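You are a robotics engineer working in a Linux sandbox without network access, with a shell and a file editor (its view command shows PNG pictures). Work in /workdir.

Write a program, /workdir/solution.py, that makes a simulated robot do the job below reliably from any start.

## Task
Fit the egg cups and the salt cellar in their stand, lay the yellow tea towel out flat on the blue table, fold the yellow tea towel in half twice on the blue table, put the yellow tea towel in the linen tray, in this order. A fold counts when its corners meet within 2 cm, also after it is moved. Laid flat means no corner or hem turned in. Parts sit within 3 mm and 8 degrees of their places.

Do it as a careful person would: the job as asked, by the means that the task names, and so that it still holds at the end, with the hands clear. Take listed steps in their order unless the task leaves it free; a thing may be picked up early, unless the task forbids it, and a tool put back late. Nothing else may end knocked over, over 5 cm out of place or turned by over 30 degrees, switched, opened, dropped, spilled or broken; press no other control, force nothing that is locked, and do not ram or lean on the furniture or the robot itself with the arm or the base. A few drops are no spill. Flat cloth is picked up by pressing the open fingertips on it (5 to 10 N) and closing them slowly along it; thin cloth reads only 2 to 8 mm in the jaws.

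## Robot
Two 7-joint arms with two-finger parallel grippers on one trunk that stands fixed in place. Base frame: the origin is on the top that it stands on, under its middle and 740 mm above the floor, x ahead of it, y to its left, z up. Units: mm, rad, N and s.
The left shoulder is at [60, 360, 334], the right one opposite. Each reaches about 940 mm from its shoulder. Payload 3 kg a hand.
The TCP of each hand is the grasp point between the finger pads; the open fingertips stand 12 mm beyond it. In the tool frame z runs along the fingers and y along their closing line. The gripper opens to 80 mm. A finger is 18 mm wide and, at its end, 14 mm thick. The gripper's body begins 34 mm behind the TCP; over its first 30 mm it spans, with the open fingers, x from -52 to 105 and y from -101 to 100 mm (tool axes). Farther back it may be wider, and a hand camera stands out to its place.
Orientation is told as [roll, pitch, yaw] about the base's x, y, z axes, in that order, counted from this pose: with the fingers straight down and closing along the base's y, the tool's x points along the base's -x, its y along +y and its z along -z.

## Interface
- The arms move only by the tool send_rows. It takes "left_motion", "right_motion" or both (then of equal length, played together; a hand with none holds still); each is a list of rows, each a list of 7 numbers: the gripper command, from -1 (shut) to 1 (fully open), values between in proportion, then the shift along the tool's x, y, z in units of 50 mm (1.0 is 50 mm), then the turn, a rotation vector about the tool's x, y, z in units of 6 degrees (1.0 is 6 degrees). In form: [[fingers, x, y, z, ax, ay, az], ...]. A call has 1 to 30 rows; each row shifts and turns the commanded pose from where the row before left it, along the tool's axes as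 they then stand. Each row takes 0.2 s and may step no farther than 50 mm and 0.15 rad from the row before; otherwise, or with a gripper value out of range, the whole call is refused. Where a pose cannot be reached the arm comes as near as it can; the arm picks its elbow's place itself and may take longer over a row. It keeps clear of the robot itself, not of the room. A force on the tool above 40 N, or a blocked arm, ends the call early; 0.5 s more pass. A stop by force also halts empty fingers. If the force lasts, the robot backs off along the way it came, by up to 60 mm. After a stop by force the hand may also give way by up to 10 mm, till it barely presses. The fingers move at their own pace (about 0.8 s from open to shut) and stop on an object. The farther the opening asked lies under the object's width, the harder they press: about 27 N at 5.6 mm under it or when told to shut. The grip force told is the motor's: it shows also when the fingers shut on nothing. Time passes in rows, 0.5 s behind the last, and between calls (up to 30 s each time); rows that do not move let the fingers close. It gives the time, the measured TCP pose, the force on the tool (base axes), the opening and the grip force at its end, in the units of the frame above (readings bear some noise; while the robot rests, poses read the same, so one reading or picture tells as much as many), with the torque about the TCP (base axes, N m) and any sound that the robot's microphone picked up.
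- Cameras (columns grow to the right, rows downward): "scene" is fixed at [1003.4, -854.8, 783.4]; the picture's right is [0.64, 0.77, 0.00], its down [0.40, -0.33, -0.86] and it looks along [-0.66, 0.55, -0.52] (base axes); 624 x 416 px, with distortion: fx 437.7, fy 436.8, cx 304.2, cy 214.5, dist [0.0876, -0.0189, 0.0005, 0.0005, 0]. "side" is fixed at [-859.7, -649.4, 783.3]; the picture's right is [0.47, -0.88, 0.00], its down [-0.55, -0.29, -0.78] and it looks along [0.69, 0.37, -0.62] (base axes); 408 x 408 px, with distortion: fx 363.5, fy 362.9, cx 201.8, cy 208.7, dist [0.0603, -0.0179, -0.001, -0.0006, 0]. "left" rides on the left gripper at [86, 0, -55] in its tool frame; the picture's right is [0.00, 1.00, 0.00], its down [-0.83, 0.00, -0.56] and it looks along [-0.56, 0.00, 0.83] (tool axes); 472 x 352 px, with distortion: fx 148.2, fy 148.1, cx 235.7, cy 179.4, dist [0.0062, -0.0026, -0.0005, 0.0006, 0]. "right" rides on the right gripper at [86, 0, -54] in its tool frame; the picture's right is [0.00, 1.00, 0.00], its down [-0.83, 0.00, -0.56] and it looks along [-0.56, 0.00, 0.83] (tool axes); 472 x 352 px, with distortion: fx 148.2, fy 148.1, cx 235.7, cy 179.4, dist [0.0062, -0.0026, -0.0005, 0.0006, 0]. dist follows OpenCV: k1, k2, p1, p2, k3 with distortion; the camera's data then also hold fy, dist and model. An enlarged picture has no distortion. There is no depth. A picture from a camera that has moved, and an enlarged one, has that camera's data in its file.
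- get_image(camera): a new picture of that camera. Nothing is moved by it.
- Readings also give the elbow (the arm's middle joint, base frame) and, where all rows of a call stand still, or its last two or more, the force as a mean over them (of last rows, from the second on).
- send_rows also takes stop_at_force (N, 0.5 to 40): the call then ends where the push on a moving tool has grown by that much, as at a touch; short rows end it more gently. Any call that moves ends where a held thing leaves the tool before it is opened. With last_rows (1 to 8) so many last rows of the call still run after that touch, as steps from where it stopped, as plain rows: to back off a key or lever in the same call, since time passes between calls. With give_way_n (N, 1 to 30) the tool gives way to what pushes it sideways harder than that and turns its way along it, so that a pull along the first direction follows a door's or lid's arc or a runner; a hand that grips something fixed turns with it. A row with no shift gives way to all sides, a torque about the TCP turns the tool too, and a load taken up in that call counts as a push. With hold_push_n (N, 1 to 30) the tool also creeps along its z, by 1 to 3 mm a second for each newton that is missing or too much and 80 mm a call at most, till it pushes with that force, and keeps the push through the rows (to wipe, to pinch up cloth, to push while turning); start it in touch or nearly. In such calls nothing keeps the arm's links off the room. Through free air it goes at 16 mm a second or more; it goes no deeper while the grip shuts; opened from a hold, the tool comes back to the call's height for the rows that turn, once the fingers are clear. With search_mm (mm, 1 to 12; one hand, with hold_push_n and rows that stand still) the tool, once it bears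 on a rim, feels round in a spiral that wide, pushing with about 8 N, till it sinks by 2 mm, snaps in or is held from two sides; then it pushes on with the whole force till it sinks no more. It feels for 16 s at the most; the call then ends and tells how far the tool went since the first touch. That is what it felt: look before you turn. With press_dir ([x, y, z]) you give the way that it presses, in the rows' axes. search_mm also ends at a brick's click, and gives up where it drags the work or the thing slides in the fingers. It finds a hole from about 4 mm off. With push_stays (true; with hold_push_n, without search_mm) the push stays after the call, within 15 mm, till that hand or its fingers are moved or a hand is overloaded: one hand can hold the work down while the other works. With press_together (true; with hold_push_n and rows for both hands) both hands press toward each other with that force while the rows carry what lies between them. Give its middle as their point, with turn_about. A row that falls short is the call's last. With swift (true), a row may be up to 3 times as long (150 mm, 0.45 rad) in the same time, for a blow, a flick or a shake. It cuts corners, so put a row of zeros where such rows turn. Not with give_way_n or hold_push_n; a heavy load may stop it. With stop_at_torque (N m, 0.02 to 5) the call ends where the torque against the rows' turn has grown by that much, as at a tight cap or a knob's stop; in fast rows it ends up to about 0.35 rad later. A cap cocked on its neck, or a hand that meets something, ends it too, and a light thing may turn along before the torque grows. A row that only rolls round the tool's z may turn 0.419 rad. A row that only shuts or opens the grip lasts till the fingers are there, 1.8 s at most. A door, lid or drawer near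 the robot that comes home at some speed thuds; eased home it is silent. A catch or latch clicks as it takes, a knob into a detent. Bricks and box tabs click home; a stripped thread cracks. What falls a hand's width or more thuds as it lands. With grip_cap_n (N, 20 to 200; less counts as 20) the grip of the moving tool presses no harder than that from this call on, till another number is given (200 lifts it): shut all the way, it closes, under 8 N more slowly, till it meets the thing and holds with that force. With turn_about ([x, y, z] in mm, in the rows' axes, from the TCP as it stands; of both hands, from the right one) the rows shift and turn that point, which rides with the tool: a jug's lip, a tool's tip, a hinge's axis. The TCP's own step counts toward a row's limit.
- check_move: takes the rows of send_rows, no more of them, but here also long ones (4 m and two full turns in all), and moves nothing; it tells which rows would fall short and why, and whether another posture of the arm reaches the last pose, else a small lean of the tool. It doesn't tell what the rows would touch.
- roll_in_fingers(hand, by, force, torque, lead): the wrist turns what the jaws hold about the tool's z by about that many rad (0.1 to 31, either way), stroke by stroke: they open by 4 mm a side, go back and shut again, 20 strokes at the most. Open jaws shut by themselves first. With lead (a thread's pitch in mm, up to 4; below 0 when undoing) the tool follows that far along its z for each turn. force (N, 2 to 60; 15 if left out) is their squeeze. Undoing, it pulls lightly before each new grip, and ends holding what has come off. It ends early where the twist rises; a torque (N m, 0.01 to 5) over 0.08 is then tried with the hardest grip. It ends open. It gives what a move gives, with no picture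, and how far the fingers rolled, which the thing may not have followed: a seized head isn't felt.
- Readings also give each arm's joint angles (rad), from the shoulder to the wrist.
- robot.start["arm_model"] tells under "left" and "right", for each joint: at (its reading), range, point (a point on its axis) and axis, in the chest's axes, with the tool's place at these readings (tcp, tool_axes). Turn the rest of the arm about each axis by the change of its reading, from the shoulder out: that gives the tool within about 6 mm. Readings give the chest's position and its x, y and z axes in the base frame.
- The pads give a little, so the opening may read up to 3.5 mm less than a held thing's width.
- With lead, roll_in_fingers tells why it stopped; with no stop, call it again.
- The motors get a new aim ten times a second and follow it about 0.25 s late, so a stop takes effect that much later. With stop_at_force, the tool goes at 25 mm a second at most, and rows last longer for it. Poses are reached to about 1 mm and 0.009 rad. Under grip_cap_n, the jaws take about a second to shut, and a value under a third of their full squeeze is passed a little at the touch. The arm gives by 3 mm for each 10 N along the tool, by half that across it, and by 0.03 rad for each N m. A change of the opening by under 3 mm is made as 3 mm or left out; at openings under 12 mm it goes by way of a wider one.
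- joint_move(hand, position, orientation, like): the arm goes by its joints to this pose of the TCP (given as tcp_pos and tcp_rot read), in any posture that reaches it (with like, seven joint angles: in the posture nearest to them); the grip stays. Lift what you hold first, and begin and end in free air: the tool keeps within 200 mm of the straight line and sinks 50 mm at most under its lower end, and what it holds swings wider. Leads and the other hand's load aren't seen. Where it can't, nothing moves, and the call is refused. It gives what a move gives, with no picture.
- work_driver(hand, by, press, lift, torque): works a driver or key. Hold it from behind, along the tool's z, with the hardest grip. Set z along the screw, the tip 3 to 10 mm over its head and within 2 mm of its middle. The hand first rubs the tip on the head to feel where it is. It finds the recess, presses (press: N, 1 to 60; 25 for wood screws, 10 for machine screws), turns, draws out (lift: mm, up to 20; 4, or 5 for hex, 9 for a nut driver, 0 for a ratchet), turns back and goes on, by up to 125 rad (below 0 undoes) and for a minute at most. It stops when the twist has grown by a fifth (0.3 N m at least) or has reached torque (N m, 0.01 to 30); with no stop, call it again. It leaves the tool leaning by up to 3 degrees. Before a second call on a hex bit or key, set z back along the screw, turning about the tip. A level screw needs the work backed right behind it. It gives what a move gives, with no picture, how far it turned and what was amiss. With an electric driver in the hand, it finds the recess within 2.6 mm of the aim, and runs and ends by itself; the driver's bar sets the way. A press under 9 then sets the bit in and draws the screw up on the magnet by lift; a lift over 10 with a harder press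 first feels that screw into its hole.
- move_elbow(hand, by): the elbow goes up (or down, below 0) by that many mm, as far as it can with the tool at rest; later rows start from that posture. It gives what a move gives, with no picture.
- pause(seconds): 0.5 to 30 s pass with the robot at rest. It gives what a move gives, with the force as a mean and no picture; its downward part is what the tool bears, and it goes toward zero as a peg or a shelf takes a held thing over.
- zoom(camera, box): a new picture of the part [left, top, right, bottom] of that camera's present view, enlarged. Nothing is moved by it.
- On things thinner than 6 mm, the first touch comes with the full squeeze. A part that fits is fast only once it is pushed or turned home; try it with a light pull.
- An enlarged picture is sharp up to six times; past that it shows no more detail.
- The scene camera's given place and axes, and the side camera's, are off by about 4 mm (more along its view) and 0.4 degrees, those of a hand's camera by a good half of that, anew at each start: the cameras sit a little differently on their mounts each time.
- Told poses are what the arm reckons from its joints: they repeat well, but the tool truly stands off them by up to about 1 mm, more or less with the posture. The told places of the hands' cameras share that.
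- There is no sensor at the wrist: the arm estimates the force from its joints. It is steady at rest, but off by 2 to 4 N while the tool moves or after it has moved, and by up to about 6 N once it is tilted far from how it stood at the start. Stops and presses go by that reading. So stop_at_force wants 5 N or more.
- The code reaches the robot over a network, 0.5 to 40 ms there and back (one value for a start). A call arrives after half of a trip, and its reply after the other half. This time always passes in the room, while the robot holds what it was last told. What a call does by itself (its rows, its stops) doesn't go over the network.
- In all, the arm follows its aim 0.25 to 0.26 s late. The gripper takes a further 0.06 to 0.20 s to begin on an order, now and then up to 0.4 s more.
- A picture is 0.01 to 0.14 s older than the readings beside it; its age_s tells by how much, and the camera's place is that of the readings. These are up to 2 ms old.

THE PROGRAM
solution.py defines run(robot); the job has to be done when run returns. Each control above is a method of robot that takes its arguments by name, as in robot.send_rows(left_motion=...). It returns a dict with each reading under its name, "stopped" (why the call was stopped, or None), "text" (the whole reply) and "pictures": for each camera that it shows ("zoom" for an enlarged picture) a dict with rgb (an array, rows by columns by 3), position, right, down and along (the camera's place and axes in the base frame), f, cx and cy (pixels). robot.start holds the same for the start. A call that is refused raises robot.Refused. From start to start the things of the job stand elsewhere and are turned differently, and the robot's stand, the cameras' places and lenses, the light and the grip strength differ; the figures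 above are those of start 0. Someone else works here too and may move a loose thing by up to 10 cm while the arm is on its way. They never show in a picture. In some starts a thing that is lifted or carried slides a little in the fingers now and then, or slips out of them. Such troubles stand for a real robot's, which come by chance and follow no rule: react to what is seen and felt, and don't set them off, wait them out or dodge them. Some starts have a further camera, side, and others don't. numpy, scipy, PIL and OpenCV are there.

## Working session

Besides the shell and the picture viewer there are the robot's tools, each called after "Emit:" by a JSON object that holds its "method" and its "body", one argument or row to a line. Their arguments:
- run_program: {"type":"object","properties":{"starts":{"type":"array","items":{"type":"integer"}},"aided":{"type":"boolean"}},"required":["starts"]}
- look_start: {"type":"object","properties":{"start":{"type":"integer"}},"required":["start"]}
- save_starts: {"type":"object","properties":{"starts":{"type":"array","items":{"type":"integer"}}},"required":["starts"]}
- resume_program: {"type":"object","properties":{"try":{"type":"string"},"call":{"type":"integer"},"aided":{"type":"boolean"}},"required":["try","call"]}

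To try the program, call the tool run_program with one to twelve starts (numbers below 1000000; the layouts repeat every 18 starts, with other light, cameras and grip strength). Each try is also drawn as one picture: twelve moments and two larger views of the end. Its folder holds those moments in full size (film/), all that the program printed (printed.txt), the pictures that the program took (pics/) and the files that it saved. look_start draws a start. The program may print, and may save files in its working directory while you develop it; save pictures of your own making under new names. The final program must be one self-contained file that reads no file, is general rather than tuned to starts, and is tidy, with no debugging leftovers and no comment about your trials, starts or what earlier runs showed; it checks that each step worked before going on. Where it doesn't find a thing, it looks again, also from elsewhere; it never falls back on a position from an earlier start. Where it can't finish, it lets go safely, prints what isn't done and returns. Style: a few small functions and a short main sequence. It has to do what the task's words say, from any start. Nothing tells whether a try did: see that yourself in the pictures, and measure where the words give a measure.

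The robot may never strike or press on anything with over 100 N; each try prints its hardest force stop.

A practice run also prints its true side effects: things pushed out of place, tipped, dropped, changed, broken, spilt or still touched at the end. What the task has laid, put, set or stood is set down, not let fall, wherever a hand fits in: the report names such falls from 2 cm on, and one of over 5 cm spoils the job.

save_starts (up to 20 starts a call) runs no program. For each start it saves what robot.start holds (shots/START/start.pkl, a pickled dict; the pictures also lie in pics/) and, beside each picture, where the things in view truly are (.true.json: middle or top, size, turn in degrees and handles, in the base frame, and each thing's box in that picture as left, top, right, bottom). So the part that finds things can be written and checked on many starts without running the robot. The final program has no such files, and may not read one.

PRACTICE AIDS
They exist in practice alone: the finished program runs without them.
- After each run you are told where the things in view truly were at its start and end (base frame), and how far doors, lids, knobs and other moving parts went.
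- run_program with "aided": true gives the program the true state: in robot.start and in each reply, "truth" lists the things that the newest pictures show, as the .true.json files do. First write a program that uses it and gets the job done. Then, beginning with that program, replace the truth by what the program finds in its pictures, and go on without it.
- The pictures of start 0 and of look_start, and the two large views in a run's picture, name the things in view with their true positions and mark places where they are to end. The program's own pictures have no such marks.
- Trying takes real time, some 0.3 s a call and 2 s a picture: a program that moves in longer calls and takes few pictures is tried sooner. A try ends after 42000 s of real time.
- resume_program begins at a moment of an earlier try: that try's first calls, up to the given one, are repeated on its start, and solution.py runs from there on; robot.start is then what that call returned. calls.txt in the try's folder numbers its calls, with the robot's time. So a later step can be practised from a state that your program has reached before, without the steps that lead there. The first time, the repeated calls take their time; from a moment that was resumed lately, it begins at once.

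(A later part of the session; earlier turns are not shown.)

```bash
cd /workdir/dev; cat parts/e2_parts.py
```

```text
# ---------------------------------------------------------------- seeing the cups and the salt cellar

def probe(view, grid, floor, offsets):
    """The colours at points set off from a grid: away from the camera, to its left and up. Also, where all are seen."""
    away = unit(grid - view.position[:2])[..., None, :]
    offsets = np.asarray(offsets, float)
    points = grid[..., None, :] + away * offsets[:, :1] + across(away) * offsets[:, 1:2]
    colour, seen = view.sample(lifted(points, floor + offsets[:, 2]))
    return colour, seen.all(-1)


def rings(radii, z, angles):
    return np.vstack([lifted(radius * heading(angles), z) for radius in radii])


def evenly(scores):
    """The mean of scores, less something for their being uneven."""
    return np.maximum(0, scores.mean(-1) - scores.std(-1) / 2)


def cup_score(view, grid, floor):
    """How much each point looks like the place of an egg cup: a white rim that is darker within."""
    colour, seen = probe(view, grid, floor, rings((17.5, 21.5, 26), 52, np.arange(12) * np.pi / 6))
    inner, rim, outer = np.split(colour, 3, axis=-2)
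    paler = np.tanh(np.minimum(rim[..., 0] - inner[..., 0], length((rim - outer)[..., :2])) / 0.2)
    return np.where(seen, evenly(paler) * (abs(rim[..., 1:].mean(-2)).max(-1) < 0.4), np.nan)


def salt_score(view, grid, floor):
    """How much each point looks like the place of the salt cellar: a barrel, bluer than the table, under a metal cap."""
    barrel = [(-14, 0, 33), (-13, 0, 43), (-12, 0, 51), (-10, 7, 48), (-10, -7, 48), (-11, 8, 38), (-11, -8, 38)]
    beside = [(0, v, z) for v in (-19, 19) for z in (22, 32, 42)]
    foot_and_cap = [(-19, 0, 0), (-16, 9, 0), (-16, -9, 0), (-11, 0, 62), (-9, 6, 61), (-9, -6, 61)]
    colour, seen = probe(view, grid, floor, barrel + beside + foot_and_cap)
    around = colour[..., 7:, 1].reshape(*seen.shape, 4, 3).mean(-1).min(-1, keepdims=True)
    around = np.minimum(around, np.percentile(view.colour[..., 1], 20) + 0.1 + 0.3 * (floor > 0))
    return np.where(seen, np.tanh((around - colour[..., :7, 1]).mean(-1) / 0.3), np.nan)


def flanks(outline, out):
    """Points that far outside a part's outline: along it from its foot, to the side, and toward the camera."""
    return np.array([(z, side * (radius + out), 0.0) for z, radius in outline for side in (-1, 1)])


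def hoop(z, radius):
    """Such points round the side of a part that faces the camera."""
    return np.insert(radius * heading(np.pi / 2 + np.linspace(-0.9, 0.9, 5)), 0, z, axis=1)


def contrast(first, second, enough):
    return np.tanh(length((first - second)[..., :2] * [0.5, 1.0]) / enough)


def warmer(first, second):
    return np.tanh((first - second)[..., 1] / 0.35)


def lying_cup_score(colours):
    """How much the colours at such points look like an egg cup: a white bowl with a blue band, and a foot."""
    outline = ((3, 15.5), (25, 16), (31, 19), (37, 20.5))
    inner = colours(flanks(outline, -4))
    edges = contrast(inner, colours(flanks(outline, 4)), 0.25) * (abs(inner[..., 1]) < 0.5)
    return evenly(edges) * np.maximum(0, warmer(colours(hoop(37, 20.5)), colours(hoop(44.5, 22))).mean(-1))


def lying_salt_score(colours):
    """How much the colours at such points look like the salt cellar: a blue barrel that ends in a grey dome."""
    outline = ((4, 12.5), (18, 14), (32, 14.5), (52, 11.5))
    inner = colours(flanks(outline, -3.5))
    barrel = evenly(warmer(colours(flanks(outline, 3.5)), inner)) * (inner[..., 1].mean(-1) < -0.35)
    foot = warmer(*[colours([(z, 0, -12), (z, 0, 12)]).max(-2) for z in (-3, 3)])
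    neck = warmer(colours(hoop(61, 11)), colours(hoop(53, 11.5))).mean(-1)
    dome = contrast(*[colours(lifted(radius * heading(np.linspace(-1.2, 1.2, 7)) + [59, 0])) for radius in (8, 14)], 0.15)
    return barrel * 0.2 * (1 + foot + neck + 2 * evenly(dome))


def axis_of(lie):
    """The axis of a part that lies. A lie is its middle, the heading from its foot to its top, and the rise of that."""
    return lifted(heading(lie[..., 3]) * np.cos(lie[..., 4:]), np.sin(lie[..., 4]))


@dataclasses.dataclass(eq=False)
class Kind:
    """A kind of part: how it is told and how surely, where it is gripped, its radii, and how it comes to lie."""
    name: str
    score: object
    lying_score: object
    doubt: float
    height: float
    grip: float
    opening: float
    radius: float
    foot: float
    hole: float
    lying_height: float
    lying_rise: float

    def find(self, views, grid, floor):
        """The points of a grid where such a part stands in all the views that show them; the plainest first."""
        maps = np.array([self.score(view, grid, floor) for view in views])
        found = []
        for view, scores in zip(views, np.nan_to_num(maps)):
            while scores.max() > 0.45:
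                near = length(grid - grid.reshape(-1, 2)[scores.argmax()])
                weights = np.maximum(0, scores - 0.85 * scores.max()) * (near < 15)
                xy = (grid * weights[..., None]).sum((0, 1)) / weights.sum()
                support = np.nanmean([scores.max(), *maps[:, near < 12].max(-1)])
                if support > 0.45:
                    found.append((support - length(xy - view.position[:2]) / 3000, xy))
                scores[near < 46] = 0
        return [xy for _, xy in sorted(found, key=lambda sighting: -sighting[0])]

    def rate(self, view, lies):
        """How much a view shows such a part in these lies; NaN where it cannot tell."""
        axis = axis_of(lies)
        side = unit(np.cross(axis, lies[..., :3] - view.position))
        frame = np.stack([axis, side, np.cross(axis, side)], -2)

        def colours(points):
            colour, seen = view.sample(lies[..., None, :3] + (np.array(points) - [self.height / 2, 0, 0]) @ frame)
            return np.where(seen[..., None], colour, np.nan)

        return self.lying_score(colours)

    def find_lying(self, views, grid, floor):
        """The lies in which such a part shows at points of a grid; the plainest first."""
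        middles = lifted(grid, floor + self.lying_height)
        busy = ndimage.morphological_gradient(top_view(views, middles)[0][..., 1], 9) > 0.3
        lies = np.stack([lifted(lifted(middles, turn), self.lying_rise) for turn in YAWS], -2)
        maps = np.zeros((len(views), *lies.shape[:-1]))
        maps[:, busy] = [self.rate(view, lies[busy]) for view in views] if busy.any() else 0
        scores = ndimage.maximum_filter(np.nan_to_num(maps), (1, 3, 3, 1)).sum(0) / np.maximum(np.isfinite(maps).sum(0), 2)
        found = []
        while scores.max() > (0.22 if self is CUP else 0.3):
            found.append(lies.reshape(-1, 5)[scores.argmax()])
            scores[length(grid - found[-1][:2]) < 36] = 0
        return found

    def fit_lying(self, views, guess):
        """The lie, near a guess or its reverse, that fits the views best, and how plainly it shows in them."""
        lies = guess + np.outer((0, np.pi), (0, 0, 0, 1, 0))
        for spread in (1.0, 0.6, 0.4, 0.25, 0.15, 0.08):
            lies = RANDOM.choice(lies, 8000) + RANDOM.normal(size=(8000, 5)) * spread * [10, 10, 6, 0.3, 0.3]
            scores = np.nan_to_num([self.rate(view, lies) for view in views]).mean(0)
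            lies = lies[np.argsort(-scores)[:50]]
        return np.median(lies[np.cos(lies[:, 3] - lies[0, 3]) > 0], axis=0), scores.max()


CUP = Kind("an egg cup", cup_score, lying_cup_score, doubt=4.5, height=52.0, grip=45.0, opening=66.0,
           radius=24.0, foot=16.0, hole=17.5, lying_height=19.0, lying_rise=0.12)
SALT = Kind("the salt cellar", salt_score, lying_salt_score, doubt=7.0, height=70.0, grip=62.0, opening=52.0,
            radius=16.0, foot=12.5, hole=14.0, lying_height=14.0, lying_rise=-0.08)
STAND_TOP, HOLE_FLOOR = 16.0, 8.0
OUTLOOKS = [("right", 0.0), ("right", -0.9), ("right", 1.2), ("left", 0.0), ("left", 0.5), ("right", 0.5), ("right", -0.45)]


def round_edge(view, guess, reach, z, radius, spread, weights=None):
    """The middle of a round edge, told from its side toward the camera: by any change, or by these weights of colour."""
    grid = lattice(guess - reach, guess + reach, reach / 24)
    colour, _ = probe(view, grid, z, rings((radius - 0.5, radius + 0.5), 0, np.pi + np.linspace(-spread, spread, 25)))
    change = np.subtract(*np.split(colour, 2, axis=-2))
    scores = np.tanh((length(change[..., :2]) if weights is None else change @ weights) / 0.15).mean(-1)
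    return grid.reshape(-1, 2)[ndimage.gaussian_filter(scores, 1).argmax()]


def square(xy, reach, z):
    return lifted(xy + QUARTERS * reach, z)


def holes_of(stand, kind):
    centre, angle = stand
    return centre + turned(QUARTERS * 40 if kind is CUP else np.zeros((1, 2)), angle)


def nearest(points, xy):
    return points[np.argmin(length(points - xy))]


class Part:
    """A part that stands on a floor of some height or, with a lie, has fallen over."""

    def __init__(self, kind, xy, floor=0.0, lie=None):
        self.kind, self.xy, self.floor, self.lie = kind, xy, floor, lie

    def along(self, z):
        """The point of its axis that far from its foot."""
        if self.lie is None:
            return lifted(self.xy, self.floor + z)
        return self.lie[:3] + (z - self.kind.height / 2) * axis_of(self.lie)

    def balls(self):
        radius = self.kind.radius
        return np.array([(*self.along(z), radius) for z in (radius, self.kind.height + 3 - radius)])


class Setting:
    """The stand and the parts that sit in it, stand elsewhere or have fallen over, as far as the views show them."""

    def __init__(self, table, views, salt_seated):
        def off_tray(points):
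            return inside(table.of(points), *table.tray, TRAY_HALF) < -20

        def add(candidates, count):
            for part in candidates:
                apart = all(length(part.xy - p.xy) > 35 + 8 * (part.lie is not None and part.kind is p.kind) for p in parts)
                if sum(p.kind is part.kind for p in parts) < count and off_tray(part.xy) and apart:
                    parts.append(part)

        *self.stand, plain = STAND.find(views, lambda g, _: (inside(table.of(g), 0, 0, TABLE_HALF) > 40) & off_tray(g))
        grid = table.at(lattice((-260, -615), (370, 200), 2.0))
        parts = [Part(SALT, self.stand[0], HOLE_FLOOR)] if salt_seated else []
        add(self.standing(CUP, views, grid), 4)
        if len(views) > 2:
            add(self.lying(CUP, views, grid[::2, ::2]), 4)
            add(self.lying(SALT, views, grid[::2, ::2]), 1)
        add(self.standing(SALT, views, grid), 1)
        self.seated = [p for p in parts if p.floor == HOLE_FLOOR]
        self.fallen = [p for p in parts if p.lie is not None]
        self.loose = [p for p in parts if p not in self.seated + self.fallen]
        self.whole = plain > 0.3 and len(parts) == 5

    def on_stand(self, points):
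        return inside(points, *self.stand, STAND.half) > 0

    def standing(self, kind, views, grid):
        for xy in kind.find(views, grid, HOLE_FLOOR * self.on_stand(grid)[..., None]):
            in_hole = length(holes_of(self.stand, kind) - xy).min() < kind.doubt + 4
            yield Part(kind, xy, HOLE_FLOOR + 3 * (kind is SALT) if in_hole else STAND_TOP * self.on_stand(xy))

    def lying(self, kind, views, grid):
        return [Part(kind, lie[:2], lie=lie) for lie in kind.find_lying(views, grid, STAND_TOP * self.on_stand(grid))]

    def others(self, part=None):
        return [p for p in self.seated + self.fallen + self.loose if p is not part]

    def things(self, but=None):
        return [p.balls() for p in self.others(but)]

    def hole_for(self, part):
        """The free hole that is nearest to a part on the stand, else to the right arm's foot; or None."""
        free = [hole for hole in holes_of(self.stand, part.kind) if all(length(hole - p.xy) > 38 for p in self.others(part))]
        return nearest(np.array(free), part.xy if part.floor else SHOULDER["right"][:2]) if free else None


def survey_parts(rig, table, attempt, salt_seated):
    """Looks at the parts from more and more sides, till all are found. Only a close look tells if the salt sits well."""
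    field = [(x, y) for x in (-150 - 50 * bool(attempt), 380) for y in (-600, 150 * bool(attempt))]
    field, views = lifted(table.at(field)), []
    for k in np.roll(range(len(OUTLOOKS)), attempt // 2):
        hand, turn = OUTLOOKS[k]
        foot = table.of(SHOULDER[hand])
        spot = foot + 310 * heading(angle_of(np.array([100.0, -200.0]) - foot) + turn)
        rest(rig, table, OTHER[hand])
        if hover(rig, table, hand, spot, 380, angle_of(table.of(SHOULDER["right"]) - spot)):
            views.append(look(rig, hand, field))
            setting = Setting(table, views, salt_seated)
            if setting.whole and (not attempt or not setting.loose or len(views) > 2):
                return setting
    return Setting(table, views + fixed_views(rig, field), salt_seated)
```

```bash
cd /workdir/dev; cat parts/e3_fit.py parts/f1_tray.py parts/g_main.py
```

```text
# ---------------------------------------------------------------- fitting the parts in their stand

PITCHES = np.array([0.0, 0.2, -0.2, 0.4, -0.4, 0.6, -0.6, 0.8, -0.8, -1.0])
FITTING_PITCHES = 4
NEAREST_HOLE = 160.0
STAND_LIMIT = np.array([320.0, -298.0])
SURVEYS = 16
# Where a hole is sought in turn: ahead of where the camera sees it, and to the left of that.
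NUDGES = [(0, 0), (1.7, 0), (-1.7, 0), (0.5, 1.6), (0.5, -1.6), (3.2, 0), (-3.2, 0)]
LYING_GRIP = 43.0
# For taking a part that lies: whether the hand's camera looks toward its top (1) or its foot (-1), and the hand's pitch.
LYING_TAKES = list(itertools.product((1, -1), (0.4, 0.25, 0.0, -0.4, -0.8)))


class Reach:
    """A way for a hand to come down on a point: its pose there, its posture above, and what that costs."""

    def __init__(self, hand, low, joints, cost, anew):
        self.hand, self.low, self.joints, self.cost, self.anew = hand, low, joints, cost, anew

    def approach(self, rig, table):
        """Brings the hand above the point, with another heading if the first will not do. Tells whether it could."""
        rest(rig, table, OTHER[self.hand])
        for _ in range(3):
            if travel(rig, table, self.hand, self.joints):
                self.low[3] = wrap(self.low[3], rig.aim[self.hand][3])
                if rig.can({self.hand: [self.low]}):
                    return True
            self.shun(table)
            other = self.anew()
            if other.cost > self.cost + 45:
                break
            self.low, self.joints = other.low, other.joints
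        return False

    def shun(self, table):
        table.shunned[self.hand] = table.shunned[self.hand][-7:] + [self.joints]


def backed(low):
    """A pose above another, from which the fingers point at it."""
    return shifted(low, dz=80.0) - np.concatenate([85 * axes_of(low)[..., :2, 2], 0 * low[..., 2:]], -1)


def straight(low):
    return [shifted(low, dz=80.0), low, backed(low)]


def slanting(low):
    return [backed(low), low]


def sideways(low):
    return [low + np.pad(80 * across(heading(low[:, 3])), ((0, 0), (0, 4))), low]


def fan(xy, z, pitches):
    return np.array([[pitched(xy, z, yaw, pitch) for yaw in YAWS] for pitch in pitches])


def reaches(rig, table, hand, rows, things, path=straight, margin=24.0):
    """For each row of poses, the best way for a hand to come to one of them by that kind of path."""
    low = rows.reshape(-1, 6)
    space = Space(table, hand, rest_posture(table, OTHER[hand]), things)
    joints, costs = space.best_postures(np.stack(path(low), 1), margin)
    costs += np.nan_to_num(abs(joints[:, 6] - joints_of(rig, hand)[6]) + joints[:, 0] ** 4 / 2) + 15 * length(low[:, 4:])
    best = costs.reshape(len(rows), -1).argmin(1) + np.arange(len(rows)) * rows.shape[1]
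    return [Reach(hand, low[k].copy(), joints[k], costs[k], lambda row=row: reaches(rig, table, hand, row[None], things, path, margin)[0])
            for k, row in zip(best, rows)]


def come_to(rig, table, rows, things, path=straight):
    """Brings whichever hand is fittest to the beginning of a reach, and tells that; or None."""
    options = sorted((r for hand in HANDS for r in reaches(rig, table, hand, rows, things, path)), key=lambda r: r.cost)
    return next((r for r in options if r.cost < 160 and r.approach(rig, table)), None)


def free_spot(table, setting, part):
    """A bare place on the table that both hands reach with ease."""
    grid = lattice((100, -200), (320, 200), 10.0).reshape(-1, 2)
    others = [p.xy for p in setting.others(part)] + [*holes_of(setting.stand, CUP)]
    room = np.minimum(length(grid[:, None] - table.of(others)).min(1), 30 - inside(grid, *table.tray, TRAY_HALF))
    return table.at(grid[np.argmin(length(grid - [200, -50]) + 5 * np.maximum(0, 130 - room))])


def standing_moves(rig, table, setting, part, hole):
    """Ways to take a part and bring it to a hole or, if that is too awkward, to a free spot; each with its cost."""
    kind, things, spot = part.kind, setting.things(part), free_spot(table, setting, part)
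    for hand in HANDS:
        idle = 8 * (length(joints_of(rig, hand) - rest_posture(table, hand)) < 0.2)
        takes = reaches(rig, table, hand, fan(part.xy, part.floor + kind.grip, PITCHES), things, slanting)
        if hole is not None:
            puts = reaches(rig, table, hand, fan(hole, HOLE_FLOOR + kind.grip, PITCHES[:FITTING_PITCHES]), things)
            yield from ((take.cost + put.cost + idle, take, put, True) for take, put in zip(takes, puts))
        if length(spot - part.xy) > 40:
            puts = reaches(rig, table, hand, fan(spot, kind.grip, PITCHES), things)
            yield from ((take.cost + put.cost + idle + 40, take, put, False) for take, put in zip(takes, puts))


def slab(centre, angle, half, top):
    """Balls that cover the top of a low, rectangular thing."""
    return lifted(lifted(centre + turned(lattice(12 - half, half, 27.0).reshape(-1, 2), angle), top - 18), 19.0)


def fallen_moves(rig, table, setting, part):
    """Ways to take a part that lies and to stand it on a free spot or, if that is too awkward, to lay it there."""
    (*xy, z), (turn, rise), spot = part.along(LYING_GRIP), part.lie[3:], free_spot(table, setting, part)
    things = setting.things(part) + [slab(*setting.stand, STAND.half, STAND_TOP),
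                                     slab(table.at(table.tray[0]), table.tray[1] + table.angle, TRAY_HALF, 30.0)]
    rows = np.array([[pitched(xy, max(z, 17.0), turn + np.pi * (side < 0), pitch)] for side, pitch in LYING_TAKES])
    for hand in HANDS:
        takes = reaches(rig, table, hand, rows, things, slanting, 10.0)
        for final_rise, height, detour in ((1.47, LYING_GRIP, 0), (part.kind.lying_rise, 22.0, 60)):
            pitches = [pitch + side * (final_rise - rise) for side, pitch in LYING_TAKES]
            puts = reaches(rig, table, hand, fan(spot, height, pitches), things, straight, 10.0)
            yield from ((take.cost + put.cost + detour, take, put, False) for take, put in zip(takes, puts))


def look_closely(rig, hand, part, reach):
    """Where a part stands, if it is still within that reach of where it was seen."""
    view = look(rig, hand, square(part.xy, reach + 45, 30))
    found = part.kind.find([view], lattice(part.xy - reach, part.xy + reach, 0.6), part.floor)
    if not found:
        raise Trouble(f"{part.kind.name} is no longer where it was")
    return found[0]


def take_part(rig, part, reach):
    hand, low, high = reach.hand, reach.low, rig.aim[reach.hand]
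    if part.lie is None:
        low[:2] = part.xy = look_closely(rig, hand, part, 28.0)
    rig.opening[hand] = part.kind.opening
    rig.go({hand: [shifted(low, *(-45 * axes_of(low)[:, 2]))]}, step=16.0)
    if rig.move({hand: [low]}, stop_at_force=10.0):
        raise Trouble(f"the fingers met something on their way to {part.kind.name}")
    rig.grip([hand], 0.0)
    withdraw(rig, hand, [shifted(low, dz=14), high])
    check_part(rig, hand)


def check_part(rig, hand):
    if rig.width(hand) < 15 or not rig.holds(hand):
        raise Trouble("the part is not in the fingers")


def release_part(rig, hand, kind):
    """Opens the fingers and takes them up along their own line."""
    low = rig.aim[hand] = rig.measured(hand)
    rig.grip([hand], min(rig.width(hand) + 12, kind.opening))
    withdraw(rig, hand, [shifted(low, dz=24), backed(low)])


def set_down(rig, hand, kind, low):
    """Lowers a part till it stands on whatever is under it."""
    rig.move({hand: [shifted(low, dz=14)]}, step=24.0, stop_at_force=12.0)
    rig.move({hand: [shifted(low, dz=-6)]}, step=3.0, stop_at_force=6.0)
    release_part(rig, hand, kind)


def refit_stand(rig, hand, setting):
    view = look(rig, hand, square(setting.stand[0], 90, STAND_TOP))
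    centre, angle, plain = STAND.fit([view], *setting.stand)
    if plain < 0.25 or length(centre - setting.stand[0]) > 18:
        raise Trouble("the stand is no longer where it was")
    setting.stand = centre, angle
    return view


def seat_part(rig, setting, kind, reach):
    """Brings the foot of the part over its hole, by seeing the two together, and lowers it in."""
    hand, low, hang = reach.hand, reach.low, kind.grip
    view = refit_stand(rig, hand, setting)
    hole = round_edge(view, nearest(holes_of(setting.stand, kind), low[:2]), 6.0, STAND_TOP, kind.hole, 2.2, [-1.0, 0.0, 0.0])
    tcp = rig.measured(hand)
    offset = round_edge(look(rig, hand, square(tcp[:2], 30, tcp[2] - hang)), tcp[:2], 8.0, tcp[2] - hang, kind.foot, 1.3) - tcp[:2]
    offset -= 0.75 * heading(low[3]) + 1.8 * low[4:]
    for nudge in NUDGES:
        above = np.r_[hole - offset, STAND_TOP + hang + 10, low[3:]]
        if rig.move({hand: [above]}, step=5.0, stop_at_force=12.0) and rig.aim[hand][2] > above[2] + 4:
            raise Trouble("something is in the way over the hole")
        check_part(rig, hand)
        hole = round_edge(look(rig, hand, square(hole, 30, STAND_TOP)), hole, 3.0, STAND_TOP, kind.hole, 1.2, [-1.0, 0.0, 0.0])
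        aim = np.r_[hole - offset + turned(nudge, low[3]), STAND_TOP + hang + 3, low[3:]]
        rig.go({hand: [aim]}, step=4.0)
        rig.aim[hand] = rig.measured(hand)
        rig.move({hand: [aim, shifted(aim, dz=HOLE_FLOOR - STAND_TOP - 3.5)]}, step=2.0, stop_at_force=6.0)
        if rig.measured(hand)[2] - hang < HOLE_FLOOR + 3.5:
            setting.seated.append(Part(kind, nearest(holes_of(setting.stand, kind), hole), HOLE_FLOOR))
            return release_part(rig, hand, kind)
    raise Trouble(f"{kind.name} does not go into its hole")


def move_part(rig, table, setting, part, moves):
    """Carries out the best of such moves that has a free way. Tells whether there was one."""
    for cost, take, put, direct in sorted(moves, key=lambda move: move[0])[:14]:
        space = Space(table, take.hand, rest_posture(table, OTHER[take.hand]))
        if cost < 200 and space.way(take.joints, put.joints) and take.approach(rig, table):
            break
    else:
        return False
    hand, kind = take.hand, part.kind
    try:
        take_part(rig, part, take)
        if not put.approach(rig, table):
            raise Trouble(f"the arm cannot bring {kind.name} to its place")
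        check_part(rig, hand)
        if direct:
            setting.loose.remove(part)
            seat_part(rig, setting, kind, put)
            return True
    except Trouble:
        if rig.holds(hand) and take.approach(rig, table):
            set_down(rig, hand, kind, take.low)
        take.shun(table)
        put.shun(table)
        raise
    set_down(rig, hand, kind, put.low)
    part.xy, part.floor = put.low[:2], 0.0
    return True


def pick_up_fallen(rig, table, setting, part):
    """Sees from two places whether a part lies, and how; if so, takes it to a free spot. Tells whether it did."""
    reach = come_to(rig, table, backed(fan(part.xy, 70.0, (0.0, -0.3, -0.6))), setting.things(), sideways)
    if reach:
        rig.grip([reach.hand], 80.0)
        views = [look(rig, reach.hand, square(part.xy, 70, 20))]
        rig.go({reach.hand: [reach.low]})
        views.append(look(rig, reach.hand, square(part.xy, 70, 20)))
        guesses = [p.lie for p in [part] + setting.lying(part.kind, views, lattice(part.xy - 39, part.xy + 40, 3.0)) if p.lie is not None]
        lie, plain = max((part.kind.fit_lying(views, guess) for guess in guesses[:2]), key=lambda fit: fit[1], default=(None, 0.0))
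        if plain < 0.35 or abs(lie[4]) > 0.8:
            reach.shun(table)
            return False
        part.xy, part.lie = lie[:2], lie
    return part.lie is not None and move_part(rig, table, setting, part, fallen_moves(rig, table, setting, part))


def ease_stand(rig, table, setting):
    """Draws the stand a little aside, if its holes are too near an arm's foot or if it is in the towel's way."""
    (centre, angle), shifts = setting.stand, lattice((-110, -110), (111, 111), 2.0).reshape(-1, 2)
    nearness = NEAREST_HOLE - length(holes_of(setting.stand, CUP) + shifts[:, None] - SHOULDER["right"][:2]).min(1)
    faults = np.c_[length(shifts), nearness, length(table.eased + shifts) - 42, table.of(centre + shifts) - STAND_LIMIT]
    shift = shifts[np.argmin(np.maximum(0, faults) @ [1, 3, 5, 10, 10])]
    if length(shift) < 8 or setting.seated:
        return
    for part in setting.loose:
        if inside(part.xy, centre + shift, angle, STAND.half) > -(35 if part.kind is CUP else 75):
            move_part(rig, table, setting, part, standing_moves(rig, table, setting, part, None))
    point = centre + 42 * heading(wrap(angle, angle_of(shift), np.pi / 2))
    reach = come_to(rig, table, fan(point, STAND_TOP + 13, [0.0]), setting.things())
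    if reach:
        hand = reach.hand
        refit_stand(rig, hand, setting)
        rig.opening[hand] = 0.0
        rig.go({hand: [shifted(reach.low, dz=3)]}, step=16.0)
        rig.press({hand: 3.0})
        rig.move({hand: [shifted(rig.aim[hand], *shift)]}, step=4.0)
        drawn = (rig.measured(hand) - reach.low)[:2]
        rig.rise([hand], 110, step=24.0)
        rig.grip([hand], CUP.opening)
        setting.stand, table.eased = (centre + drawn, angle), table.eased + drawn
        refit_stand(rig, hand, setting)


def fit_parts(rig, table, setting):
    """Fits the parts that stand about: the cups first, and beginning with those nearest to the stand."""
    ease_stand(rig, table, setting)
    for _ in range(10):
        parts = sorted(setting.loose, key=lambda p: (-p.floor, p.kind is SALT, length(p.xy - setting.stand[0])))
        if not any(move_part(rig, table, setting, p, standing_moves(rig, table, setting, p, setting.hole_for(p))) for p in parts):
            return


def fill_stand(rig, table):
    """Works on the parts, and looks at them anew, till all of them sit in their stand."""
    seated = []
    for attempt in range(SURVEYS):
        try:
            setting = survey_parts(rig, table, attempt, any(p.kind is SALT for p in seated))
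            seated = setting.seated
            if len(seated) == 5:
                table.stand, table.obstacles = setting.stand, np.vstack([table.obstacles, *setting.things()])
                table.shunned = {h: [] for h in HANDS}
                return
            doubtful = [part for part in setting.loose if part.kind is SALT and attempt]
            if not any(pick_up_fallen(rig, table, setting, part) for part in setting.fallen + doubtful):
                fit_parts(rig, table, setting)
        except (Trouble, ValueError, IndexError) as trouble:
            print("Looking again, because", trouble)
            for hand in HANDS:
                if rig.aim[hand][2] < 120:
                    with contextlib.suppress(Trouble):
                        release_part(rig, hand, CUP)
    raise Trouble("not all the parts sit in their stand")


# ---------------------------------------------------------------- moving the tray

TRAY_ASIDE = np.array([180.0, 508.0, 0.0])
TRAY_FLOOR = 5.0


def see_tray(rig, table):
    """Looks down on the tray, from further places if it is not where it was."""
    centre, angle = table.tray
    for spot in (centre, (150.0, 380.0), (150.0, 150.0)):
        if hover(rig, table, "left", np.maximum(spot, (120, 0)), 350, -np.pi / 2):
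            view = look(rig, "left", square(table.at(spot), 260, 15))
            found = TRAY.fit([view], table.at(centre), angle + table.angle)
            if found[2] < 0.6:
                found = TRAY.find([view], lambda grid, _: length(table.of(grid) - centre) < 170)
            if found[2] > 0.4:
                table.tray = table.of(found[0]), wrap(found[1] - table.angle, angle, np.pi)
                return view
    raise Trouble("the tray is not to be seen")


def rim_poses(table, places):
    """The left hand's poses on the rim of a long side while the tray goes through places: x, y and turn."""
    options = []
    for turn, pitch, along in itertools.product((0.0, np.pi), (0.0, 0.15, -0.2, -0.4), (0.0, 40.0, 80.0)):
        points = table.at([place[:2] + turned((along, -113.0), place[2]) for place in places])
        yaws = places[:, 2] + table.angle + turn
        middles = bearing("left", points) - 0.785
        yaws = yaws + 2 * np.pi * np.round((middles - yaws).mean() / (2 * np.pi))
        poses = np.array([pitched(point, 29.0, yaw, pitch) for point, yaw in zip(points, yaws)])
        crowding = 45 - gap(hand_balls(poses[:, :3], axes_of(poses)), np.vstack([MAST_BALLS, foot_balls("left")]))
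        cost = strain("left", poses) + np.maximum(0, crowding) + 200 * np.maximum(0, abs(yaws - middles) - 2.4)
        options.append((cost.max() + 20 * abs(pitch) + along / 10, poses))
    return min(options, key=lambda option: option[0])[1]


def slide_tray(rig, table, *places):
    """Takes the tray by its rim and slides it through places, as often as it takes to get it to the last one."""
    hand = "left"
    rest(rig, table, "right")
    for _ in range(5):
        see_tray(rig, table)
        miss = np.r_[table.tray] - places[-1]
        if length(miss[:2]) < 15 and abs(miss[2]) < 0.08:
            return
        places = places if length(miss[:2]) > 60 else places[-1:]
        corners = np.array([np.r_[table.tray], *places])
        way = np.vstack([np.linspace(a, b, 4, endpoint=False) for a, b in zip(corners, corners[1:])] + [corners[-1]])
        poses = rim_poses(table, way)
        joints, costs = present_space(rig, table, hand).best_postures(shifted(poses[0], dz=100)[None, None])
        if not np.isfinite(costs[0]) or not travel(rig, table, hand, joints[0]):
            break
        poses[:, 3] += wrap(poses[0, 3], rig.aim[hand][3]) - poses[0, 3]
        rig.opening[hand] = 32.0
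        rig.go({hand: [shifted(poses[0], dz=23)]}, step=18.0)
        if not rig.move({hand: [poses[0]]}, stop_at_force=10.0):
            rig.grip([hand], 0.0)
            if rig.holds(hand):
                rig.move({hand: list(poses[1:])}, step=16.0)
                table.tray = (way[k := length(poses - rig.aim[hand]).argmin(), :2], way[k, 2])
            rig.aim[hand] = rig.measured(hand)
            rig.grip([hand], 20.0)
        rig.rise([hand], 130, step=26.0)
    raise Trouble("the tray cannot be brought to its place")


# ---------------------------------------------------------------- the job

ROUNDS = 14


def find_towel(rig, table, attempt):
    """The towel on the blue table, fetched there if need be, and the way in which to look for a corner of it."""
    try:
        patch = survey(rig, table)
        if patch.area > 12000:
            folded = min(patch.misfit(TWICE_FOLDED), patch.misfit(ONCE_FOLDED)) < 30
            return patch, (1.0, 1.0) if folded else heading(2.4 * attempt - 1.6)
    except Trouble:
        pass
    rest(rig, table, "left")
    fetch_towel(rig, table)
    return survey(rig, table), (1.0, 0.25)


def drop_towel(rig, table):
    """Puts down what the hands hold of the towel, in the middle of the table, and lifts them."""
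    held = [h for h in HANDS if rig.holds(h)]
    for h in set(HANDS) - set(held):
        with contextlib.suppress(Trouble):
            rig.grip([h], 40.0)
            rig.rise([h], max(0.0, 160 - rig.aim[h][2]), 24.0)
            if held:
                rest(rig, table, h)
    if held:
        with contextlib.suppress(Trouble):
            lift(rig, table, held, 300)
            for x, z in ((200.0, 330), (90.0, 120)):
                pair = table.pair(np.array([x, MIDDLE]), min(hold(rig, table)[1], 300) if len(held) > 1 else 0, z)
                rig.go({h: [pair[h]] for h in held}, 36.0)
        with contextlib.suppress(Trouble):
            let_go(rig, table, held)
        rig.grip(held, 40.0)


def put_towel_away(rig, table):
    """Lays the towel out, folds it twice and puts it in the tray; if anything goes wrong, it begins again."""
    for attempt in range(ROUNDS):
        try:
            if attempt:
                empty_tray(rig, table)
            slide_tray(rig, table, TRAY_ASIDE)
            patch = fold_once(rig, table, flatten(rig, table, *find_towel(rig, table, attempt)))
            draw_to_edge(rig, table, fold_again(rig, table, patch))
            load_tray(rig, table)
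            return check_folds(check_tray(rig, table))
        except (Trouble, ValueError, IndexError) as trouble:
            print("Beginning again with the towel, because", trouble)
            drop_towel(rig, table)
    raise Trouble("the towel is not folded and in the tray")


def run(robot):
    rig = Rig(robot)
    table = find_table(rig)
    try:
        fill_stand(rig, table)
        see_tray(rig, table)
        home = np.r_[table.tray]
        try:
            put_towel_away(rig, table)
        finally:
            slide_tray(rig, table, (160.0, 280.0, home[2]), home)
        check_tray(rig, table)
    except Trouble as trouble:
        print("The job is not done:", trouble)
        drop_towel(rig, table)
```

```bash
cd /workdir/dev; sed -n 1,360p parts/f2_towel.py
```

```text
# ---------------------------------------------------------------- seeing the towel

TOWEL = np.array([351.0, 511.0])
FRONT, NEAR_HEM, MIDDLE = TABLE_HALF[0], 8.0, 100.0
EDGE_BLUR = 4.5
RELAYS = 12
NEAR_CORNER, FAR_CORNER = {"left": 0, "right": 3}, {"left": 1, "right": 2}
FLAP_WAYS = {"left": (0.9, 0.45), "right": (0.9, -0.45)}


class Patch:
    """The points of the table's frame that the towel covers. Corners go: near left, far left, far right, near right."""

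    def __init__(self, grid, mask, colour):
        self.points = grid[mask]
        self.area = mask.sum() * (grid[1, 0, 0] - grid[0, 0, 0]) ** 2
        if self.area < 1500:
            raise Trouble("the towel is not to be seen")
        rim = mask & ~ndimage.binary_erosion(mask)
        kernel = disc(int(36 / (grid[1, 0, 0] - grid[0, 0, 0]))).astype(np.float32)
        cover = cv2.filter2D(mask.astype(np.float32), -1, kernel / kernel.sum(), borderType=cv2.BORDER_CONSTANT)
        self.edge, self.angles = grid[rim], 2 * np.pi * cover[rim]
        self.tips = np.array([self.farthest(way) for way in QUARTERS])
        self.turn = angle_of(across(self.tips[2:].sum(0) - self.tips[:2].sum(0)))
        self.corners = np.array([self.corner(tip, way) for tip, way in zip(self.tips, QUARTERS)])
        self.near, self.far = self.corners[[0, 3]].mean(0), self.corners[[1, 2]].mean(0)
        self.curls, self.sides = length(self.tips - self.corners), length(self.corners - np.roll(self.corners, 1, axis=0))
        slope = np.dot(np.dstack(np.gradient(ndimage.gaussian_filter(colour[..., 1], 1)))[mask], [1, 1j])
        self.weave = slope ** 4 / np.maximum(abs(slope), 1e-6) ** 2

    def farthest(self, way, sharpness=0.0, foot=None):
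        """The end that lies farthest along a way, with a gain for being pointed; given an arm's foot, within its reach."""
        beyond = 0.0 if foot is None else np.maximum(10 * (self.edge[:, 0] > FRONT - 8), abs(length(self.edge - foot) - 470) - 280)
        return self.edge[np.argmax(self.edge @ unit(way) - sharpness * self.angles - 3 * beyond)]

    def corner(self, tip, way):
        """Where the two edges beside a tip would meet."""
        local = turned(self.edge - tip, -self.turn) * way
        beside = (local > -20) & (abs(local[:, ::-1] + 55) < 30)
        return tip + turned(way * (local * beside).sum(0) / np.maximum(beside.sum(0), 1), self.turn)

    def inward(self, tip):
        return unit(self.points[length(self.points - tip) < 50].mean(0) - tip)

    def brink(self, point, inward):
        """Where the line along which a way leads in through a point crosses the edge."""
        beside = self.edge[abs((self.edge - point) @ across(inward)) < 10] - point
        return point + inward * np.percentile((beside @ inward)[beside @ inward < 40], 50)

    def checks(self, point):
        """The way that the checks run round a point, as a complex number of four times that angle."""
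        return np.exp(1j * np.angle(self.weave[length(self.points - point) < 42].sum()))

    def misfits(self, size):
        """How far the corners lie from those of such a rectangle, as much of it as is over the table."""
        corners = self.corners.copy()
        for far, near in ((1, 0), (2, 3)):
            side = corners[far] - corners[near]
            corners[far] += unit(side) * max(0.0, size[0] - length(side)) * (self.tips[far, 0] > FRONT - 6)
        corners, ideal = corners - corners.mean(0), QUARTERS * size / 2
        turn = np.arctan2((across(ideal) * corners).sum(), (ideal * corners).sum())
        return length(turned(ideal, turn) - corners)

    def misfit(self, size):
        return self.misfits(size).max()

    def flaws(self):
        """How much is amiss at each corner of the towel, laid out."""
        return np.maximum(self.misfits(TOWEL), self.curls + 2)

    def is_gathered(self):
        return self.misfit(TOWEL) > 26 or self.sides[::2].mean() < TOWEL[1] - 22

    def is_flat(self):
        whole = (self.sides > np.tile(TOWEL[::-1], 2) - 12).all() and self.area > 0.95 * TOWEL.prod()
        return whole and self.flaws().max() < 9.5 and self.tips[:, 0].max() < FRONT - 4


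def towel_in(views, table):
    grid = lattice((-160, -330), (FRONT - 1, 560), 2.0)
    colour, seen = top_view(views, lifted(table.at(grid), 3.0))
    free = seen & (inside(grid, *table.tray, TRAY_HALF) < -5) & (inside(table.at(grid), *table.stand, STAND.half) < -8)
    yellow = (free & (colour[..., 1] > 0.6) & (colour[..., 2] > 0.25)).astype(np.uint8)
    cloth = (free & (colour[..., 1] > 0.25)).astype(np.uint8) & cv2.dilate(yellow, disc(14))
    return Patch(grid, main_part(cv2.morphologyEx(cloth, cv2.MORPH_OPEN, disc(1)), yellow), colour)


def front_edge(view, table):
    """A point of the table's front edge, from where a view shows it bare; or None."""
    grid = lattice((FRONT - 26, -260), (FRONT + 26, 460), 1.0)[:, ::6]
    colour, seen = view.sample(lifted(table.at(grid)))
    grid, warmth = grid[:, seen.all(0)], colour[:, seen.all(0), 1]
    inner, outer = warmth[:6].mean(0), warmth[-6:].mean(0)
    bare = (inner < inner.min(initial=0.1) + 0.15) & (outer > inner + 0.35)
    if bare.sum() > 6:
        widths = np.clip((outer - warmth)[:, bare] / (outer - inner)[bare], 0, 1).sum(0)
        return np.median(grid[0, bare] + np.outer(widths - EDGE_BLUR, (1, 0)), axis=0)
    return None


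def towel_on_table(rig, table, hands=HANDS):
    """The towel, as those hands see it from where they are."""
    views = []
    for h in hands:
        y = table.of(rig.aim[h])[1]
        field = [(x, y + SIDE[h] * dy) for x in (-110, 400) for dy in (-215 if len(hands) > 1 else -290, 150)]
        views.append(look(rig, h, lifted(table.at(field))))
        views[-1].position[:2] -= turned(rig.camera_error[h], rig.aim[h][3])
    points = [point for point in (front_edge(view, table) for view in views) if point is not None]
    if len(points) == 2 and points[0][1] - points[1][1] > 300:
        table.set_front(*points)
    return towel_in(views, table)


def check_cameras(rig, table):
    """Finds how far off the hands' cameras see the towel under them, from two looks with a quarter turn between."""
    first = dict(rig.aim)
    windows = {h: lifted(lattice(p[:2] - 60, p[:2] + 60, 1.0), 3.0) for h, p in first.items()}

    def checks():
        return {h: look(rig, h, w[::20, ::20].reshape(-1, 3)).sample(w)[0][..., 1].copy() for h, w in windows.items()}

    before = checks()
    rig.go({h: [table.pose(h, table.of(p), p[2], p[3] - table.angle + np.pi / 2)] for h, p in first.items()})
    for h, after in checks().items():
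        match = cv2.matchTemplate(after, before[h][14:-14, 14:-14], cv2.TM_CCOEFF_NORMED)
        weights = np.maximum(0, match - match.max() + 0.02)
        shift = turned(np.array(ndimage.center_of_mass(weights)) - 14, -first[h][3])
        if match.max() > 0.7:
            rig.camera_error[h] = -(shift + across(shift)) / 2
    rig.go({h: [p] for h, p in first.items()})


def survey(rig, table, hands=HANDS, middle=MIDDLE, spread=215.0):
    """Looks down on the towel from over its two ends."""
    lift(rig, table, hands, 130)
    goals = {h: [table.pose(h, (190, middle + spread * SIDE[h]), 300, -SIDE[h] * np.pi / 2)] for h in hands}
    away = [h for h in hands if length((rig.aim[h] - goals[h][0])[:2]) > 450 or length(rig.aim[h][4:]) > 0.3]
    if 0 < len(away) < len(hands):
        rig.go({OTHER[away[0]]: goals[OTHER[away[0]]]})
    for h in away:
        hover(rig, table, h, table.of(goals[h][0]), 300, -SIDE[h] * np.pi / 2)
    rig.go(goals)
    straighten(rig, table, hands)
    return towel_on_table(rig, table, hands)


def survey_laid(rig, table):
    """Looks down on the towel; when it first lies spread out, the hands' cameras are checked on it."""
    patch = survey(rig, table)
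    if patch.area < 0.8 * TOWEL.prod() or all(error.any() for error in rig.camera_error.values()):
        return patch
    check_cameras(rig, table)
    return towel_on_table(rig, table)


def towel_in_heap(rig, table):
    """The towel as the right hand sees it beside the table."""
    grid = lattice((-400, -1300), (420, -450), 3.0)
    colour, seen = look(rig, "right").sample(lifted(table.at(grid), 6.0))
    colour = colour - np.median(colour[seen], axis=0) * [0, 1, 1]
    yellow = (seen & (colour[..., 1] > 0.05) & (colour[..., 2] > 0.2)).astype(np.uint8)
    yellow = cv2.morphologyEx(yellow, cv2.MORPH_OPEN, disc(1))
    return Patch(grid, main_part(cv2.morphologyEx(yellow, cv2.MORPH_CLOSE, disc(6)), yellow), colour)


# ---------------------------------------------------------------- handling the towel

def pinch(rig, table, spots, opening, layers=1, roll=0.0, sweep=0.0, wary=False, rise=39.0):
    """Presses the open fingertips on the cloth, closes them slowly and lifts it a little. Tells which hands missed.

    Each hand has a spot: its point, and the way along which it closes. With roll, the finger that this way
    points from is the lower one; with sweep, the other one does that much more of the closing. Fingers that have
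    shut while rubbing on the table often hold feebly, and are shut anew just above it. Near its own foot an arm
    is stiff and chatters on cloth, so it presses less there.
    """
    poses, above, drift, depths = {}, {}, {}, {}
    for h, (point, way) in spots.items():
        yaw = wrap(angle_of(way) + np.pi / 2, rig.aim[h][3] - table.angle, np.pi)
        poses[h], above[h] = table.pose(h, point, 15, yaw), [table.pose(h, point, 100, yaw)]
        poses[h][2] = tip_drop(poses[h]) + 3.0 + 1.2 * layers
        poses[h][4:] += roll * way @ table.axes
        drift[h] = lifted(sweep / 2 * way @ table.axes)
        depths[h] = np.interp(length(point - table.of(SHOULDER[h])), (250, 410, 440), (1.1, 1.7, 2.3))
        rig.opening[h] = opening
    rig.go(above)
    rig.raise_elbows(poses)
    if wary:
        rig.move({h: [p] for h, p in poses.items()}, stop_at_force=10.0)
    else:
        rig.come_down({h: shifted(p, dz=25) for h, p in poses.items()})
        rig.move({h: [p] for h, p in poses.items()}, step=6.0)
    for less in (0.0, 0.6, 1.2):
        widths = {h: [*np.linspace(rig.opening[h], min(rig.opening[h], 12), 7)[1:], 0, 0] for h in poses}
        stopped = rig.press({h: depth - less for h, depth in depths.items()}) or rig.jaws(widths, drift)
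        if not stopped or max(map(rig.width, poses)) < 12:
            break
    rig.opening.update(dict.fromkeys(poses, 0.0))
    rig.rise(poses, 3)
    for _ in range(2):
        slack = [h for h in poses if rig.width(h) > 1.2 and not rig.holds(h, 12.0)]
        if slack:
            rig.jaws({h: [rig.width(h) + 4.5] for h in slack})
            rig.grip(slack, 0.0)
    rig.rise(poses, rise)
    return [h for h in poses if not rig.holds(h, 2.8)]


def pinch_tip(rig, table, hand, patch, tip, depth, wish):
    """Takes a pointed end of the towel by one of its two hems, with the hand's heading as near to a wish as may be."""
    inward, angle = patch.inward(tip), patch.angles[length(patch.edge - tip).argmin()]
    point = np.minimum(tip + depth * inward, (FRONT - 12, table.tray[0][1] - TRAY_HALF[1] - 48))
    yaws = [angle_of(inward) + side * angle / 2 + back for side in (-1, 1) for back in (0, np.pi)]
    yaw = min(yaws, key=lambda y: strain(hand, table.pose(hand, point, 15, y)) + abs(wrap(y - wish)))
    way = across(heading(yaw)) * np.sign(across(heading(yaw)) @ inward)
    rig.opening[hand] = 50.0
    rig.go({hand: [table.pose(hand, point, 130, yaw)]})
    return not pinch(rig, table, {hand: (point, way)}, 50.0, roll=0.025)


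def take_tip(rig, table, hand, way, middle, patch=None, toward=None):
    """Takes the end of the towel that lies farthest along a way, a little deeper after each miss."""
    for depth in (24.0, 28.0, 33.0, 39.0):
        patch = patch or survey(rig, table, [hand], middle)
        tip = patch.farthest(way, 22.0, table.of(SHOULDER[hand]))
        if pinch_tip(rig, table, hand, patch, tip, depth, -SIDE[hand] * np.pi / 2 if toward is None else angle_of(toward - tip)):
            return
        let_go(rig, table, [hand])
        patch = None
    raise Trouble("a corner of the towel cannot be picked up")


def hold(rig, table):
    """The middle, the span and the turn of the line between the hands."""
    left, right = table.of(rig.aim["left"]), table.of(rig.aim["right"])
    return (left + right) / 2, length(left - right), wrap(angle_of(left - right) - np.pi / 2)


def check_hold(rig, hands=HANDS):
    if not all(rig.holds(h) for h in hands):
        raise Trouble("the towel slipped out of the fingers")


def stretch(rig, table, most):
    """Draws the hands apart till the towel is taut. Tells their span."""
    centre, span, turn = hold(rig, table)
    z = rig.aim["left"][2]
    rig.move({h: [p] for h, p in table.pair(centre, span + 10, z, turn).items()}, step=3.0)
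    rig.move({h: [p] for h, p in table.pair(centre, most, z, turn).items()}, step=10.0, stop_at_force=6.0)
    check_hold(rig)
    return hold(rig, table)[1]


def lay(rig, table, span, profile, y=MIDDLE, step=32.0):
    """Takes the hands, side by side, through a list of x and z."""
    follow(rig, [table.pair(np.array([x, y]), span, z) for x, z in profile], step)
    check_hold(rig)


def let_go(rig, table, hands=HANDS, opening=40.0, away=(0.0, 0.0)):
    """Lowers the hands that hold the towel, opens them, draws them away and lifts them."""
    held = [h for h in hands if rig.holds(h) and rig.aim[h][2] > 46]
    if held:
        rig.go({h: [np.r_[p[:3], rig.aim[h][3], p[4:]]] for h in held
                for p in [table.pose(h, table.of(rig.aim[h]), 45, rig.aim[h][3] - table.angle)]}, step=30.0)
    rig.grip(hands, opening)
    if any(away):
        rig.shift(hands, *np.array(away) @ table.axes, 15, step=24.0)
    lift(rig, table, hands, 130)


# ---------------------------------------------------------------- laying the towel out

def fetch_towel(rig, table):
    """Takes the towel from its heap, by the end that is nearest to the blue table, and draws it onto that."""
    hand = "right"
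    foot = table.of(SHOULDER[hand])
    for attempt in range(6):
        spot = np.array([20.0 - 60 * (attempt % 3), -830.0])
        if not hover(rig, table, hand, spot, 330, angle_of(spot - foot)):
            continue
        heap = towel_in_heap(rig, table)
        from_middle = heap.edge - heap.points.mean(0)
        awkward = np.maximum(0, abs(length(heap.edge - foot) - 450) - 220)
        tip = heap.edge[np.argmax(length(from_middle) + 0.6 * from_middle @ unit((1.0, 1.0)) - 3 * awkward)]
        inward = heap.inward(tip)
        point = tip + (24 + 8 * attempt) * inward
        radial = angle_of(point - foot)
        yaw = radial + np.clip(wrap(angle_of(inward) - radial, 0, np.pi), -0.6, 0.6)
        rig.go({hand: [table.pose(hand, point, 170, yaw)]})
        if not pinch(rig, table, {hand: (point, across(heading(yaw)))}, 56.0, layers=2, wary=True) and carry_over(rig, table):
            return let_go(rig, table, [hand], 80.0, (-45.0, 0.0))
        rig.grip([hand], 56.0)
        lift(rig, table, [hand], 200)
    raise Trouble("the towel cannot be picked up")


def carry_over(rig, table):
    """Lifts the towel clear of everything, and draws it over the front edge. Tells whether it came off its heap."""
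    hand = "right"
    out, radius = heading(bearing(hand, rig.aim[hand])), length(rig.aim[hand][:2] - SHOULDER[hand][:2])
    lift(rig, table, [hand], 200)
    rig.go({hand: [pose(SHOULDER[hand][:2] + out * r, z, rig.aim[hand][3], out * lean)
                   for r, z, lean in ((max(340, radius - 60), 480, 0.1), (400, 740, 0.5))]})
    if not rig.holds(hand):
        return False
    rig.raise_elbows([hand])
    swing(rig, hand, table.pose(hand, (FRONT + 45, -70), 700, 1.2, True), 440, 750)
    rig.go({hand: [table.pose(hand, xy, z, 1.2, z > 100) for xy, z in
                   (((FRONT + 55, 120), 450), ((FRONT + 50, 150), 330), ((60, 50), 300), ((25, 40), 130))]}, step=42.0)
    check_hold(rig, [hand])
    return True


def stretch_diagonal(rig, table, slack_span):
    """Lifts the towel by the two ends that the hands hold, and tells how far apart these are."""
    lift(rig, table, HANDS, 120)
    follow(rig, [table.pair(np.array([190.0, MIDDLE]), slack_span, 370)])
    rig.raise_elbows()
    return stretch(rig, table, 580)


def lay_flaps(rig, table, span):
    """Lays the towel down as it hangs between two ends, drawing it in over the front edge to spread its flaps."""
    lay(rig, table, span - 12, [(FRONT + 45, 370), (FRONT + 45, 175), (FRONT - 15, 150), (120, 75), (65, 60)], MIDDLE - 10)
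    rig.raise_elbows()


def find_tail(rig, table):
    """The end of the towel that trails from the left hand, or None if it hangs too short for the right one."""
    with contextlib.suppress(Trouble):
        tail = survey(rig, table, ["right"], 235.0)
        if tail.points[:, 1].min() < 215:
            return tail
    return None


def hold_corners(rig, table, patch, way):
    """Gets opposite corners into the hands and lays the towel down from them. Hanging, its lowest point is a corner."""
    for attempt in range(5):
        if patch.farthest(way, 22.0)[1] < -20:
            rest(rig, table, "right")
        else:
            rig.go({"right": [table.pose("right", (230, -260), 330, np.pi / 2, True)]})
        take_tip(rig, table, "left", way, 0.0, patch)
        lift(rig, table, ["left"], 150)
        rig.go({"left": [table.pose("left", xy, z, -1.0, True) for xy, z in (((200, 60), 480), ((230, -40), 670))]})
        rig.raise_elbows(["left"])
        rig.go({"left": [table.pose("left", xy, z, -1.0, True) for xy, z in (((235, -50), 610), ((130, 350), 340))]}, 40.0)
        check_hold(rig, ["left"])
        tail = find_tail(rig, table)
        if tail is None:
            rest(rig, table, "right")
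            rig.go({"left": [table.pose("left", xy, z, -1.0, True) for xy, z in (((200, -40), 340), ((200, 230), 110))]}, 40.0)
            let_go(rig, table, ["left"])
            patch, way = survey(rig, table), (0.25, -1.0)
            continue
        take_tip(rig, table, "right", (0.25, -1.0), 235.0, tail)
```

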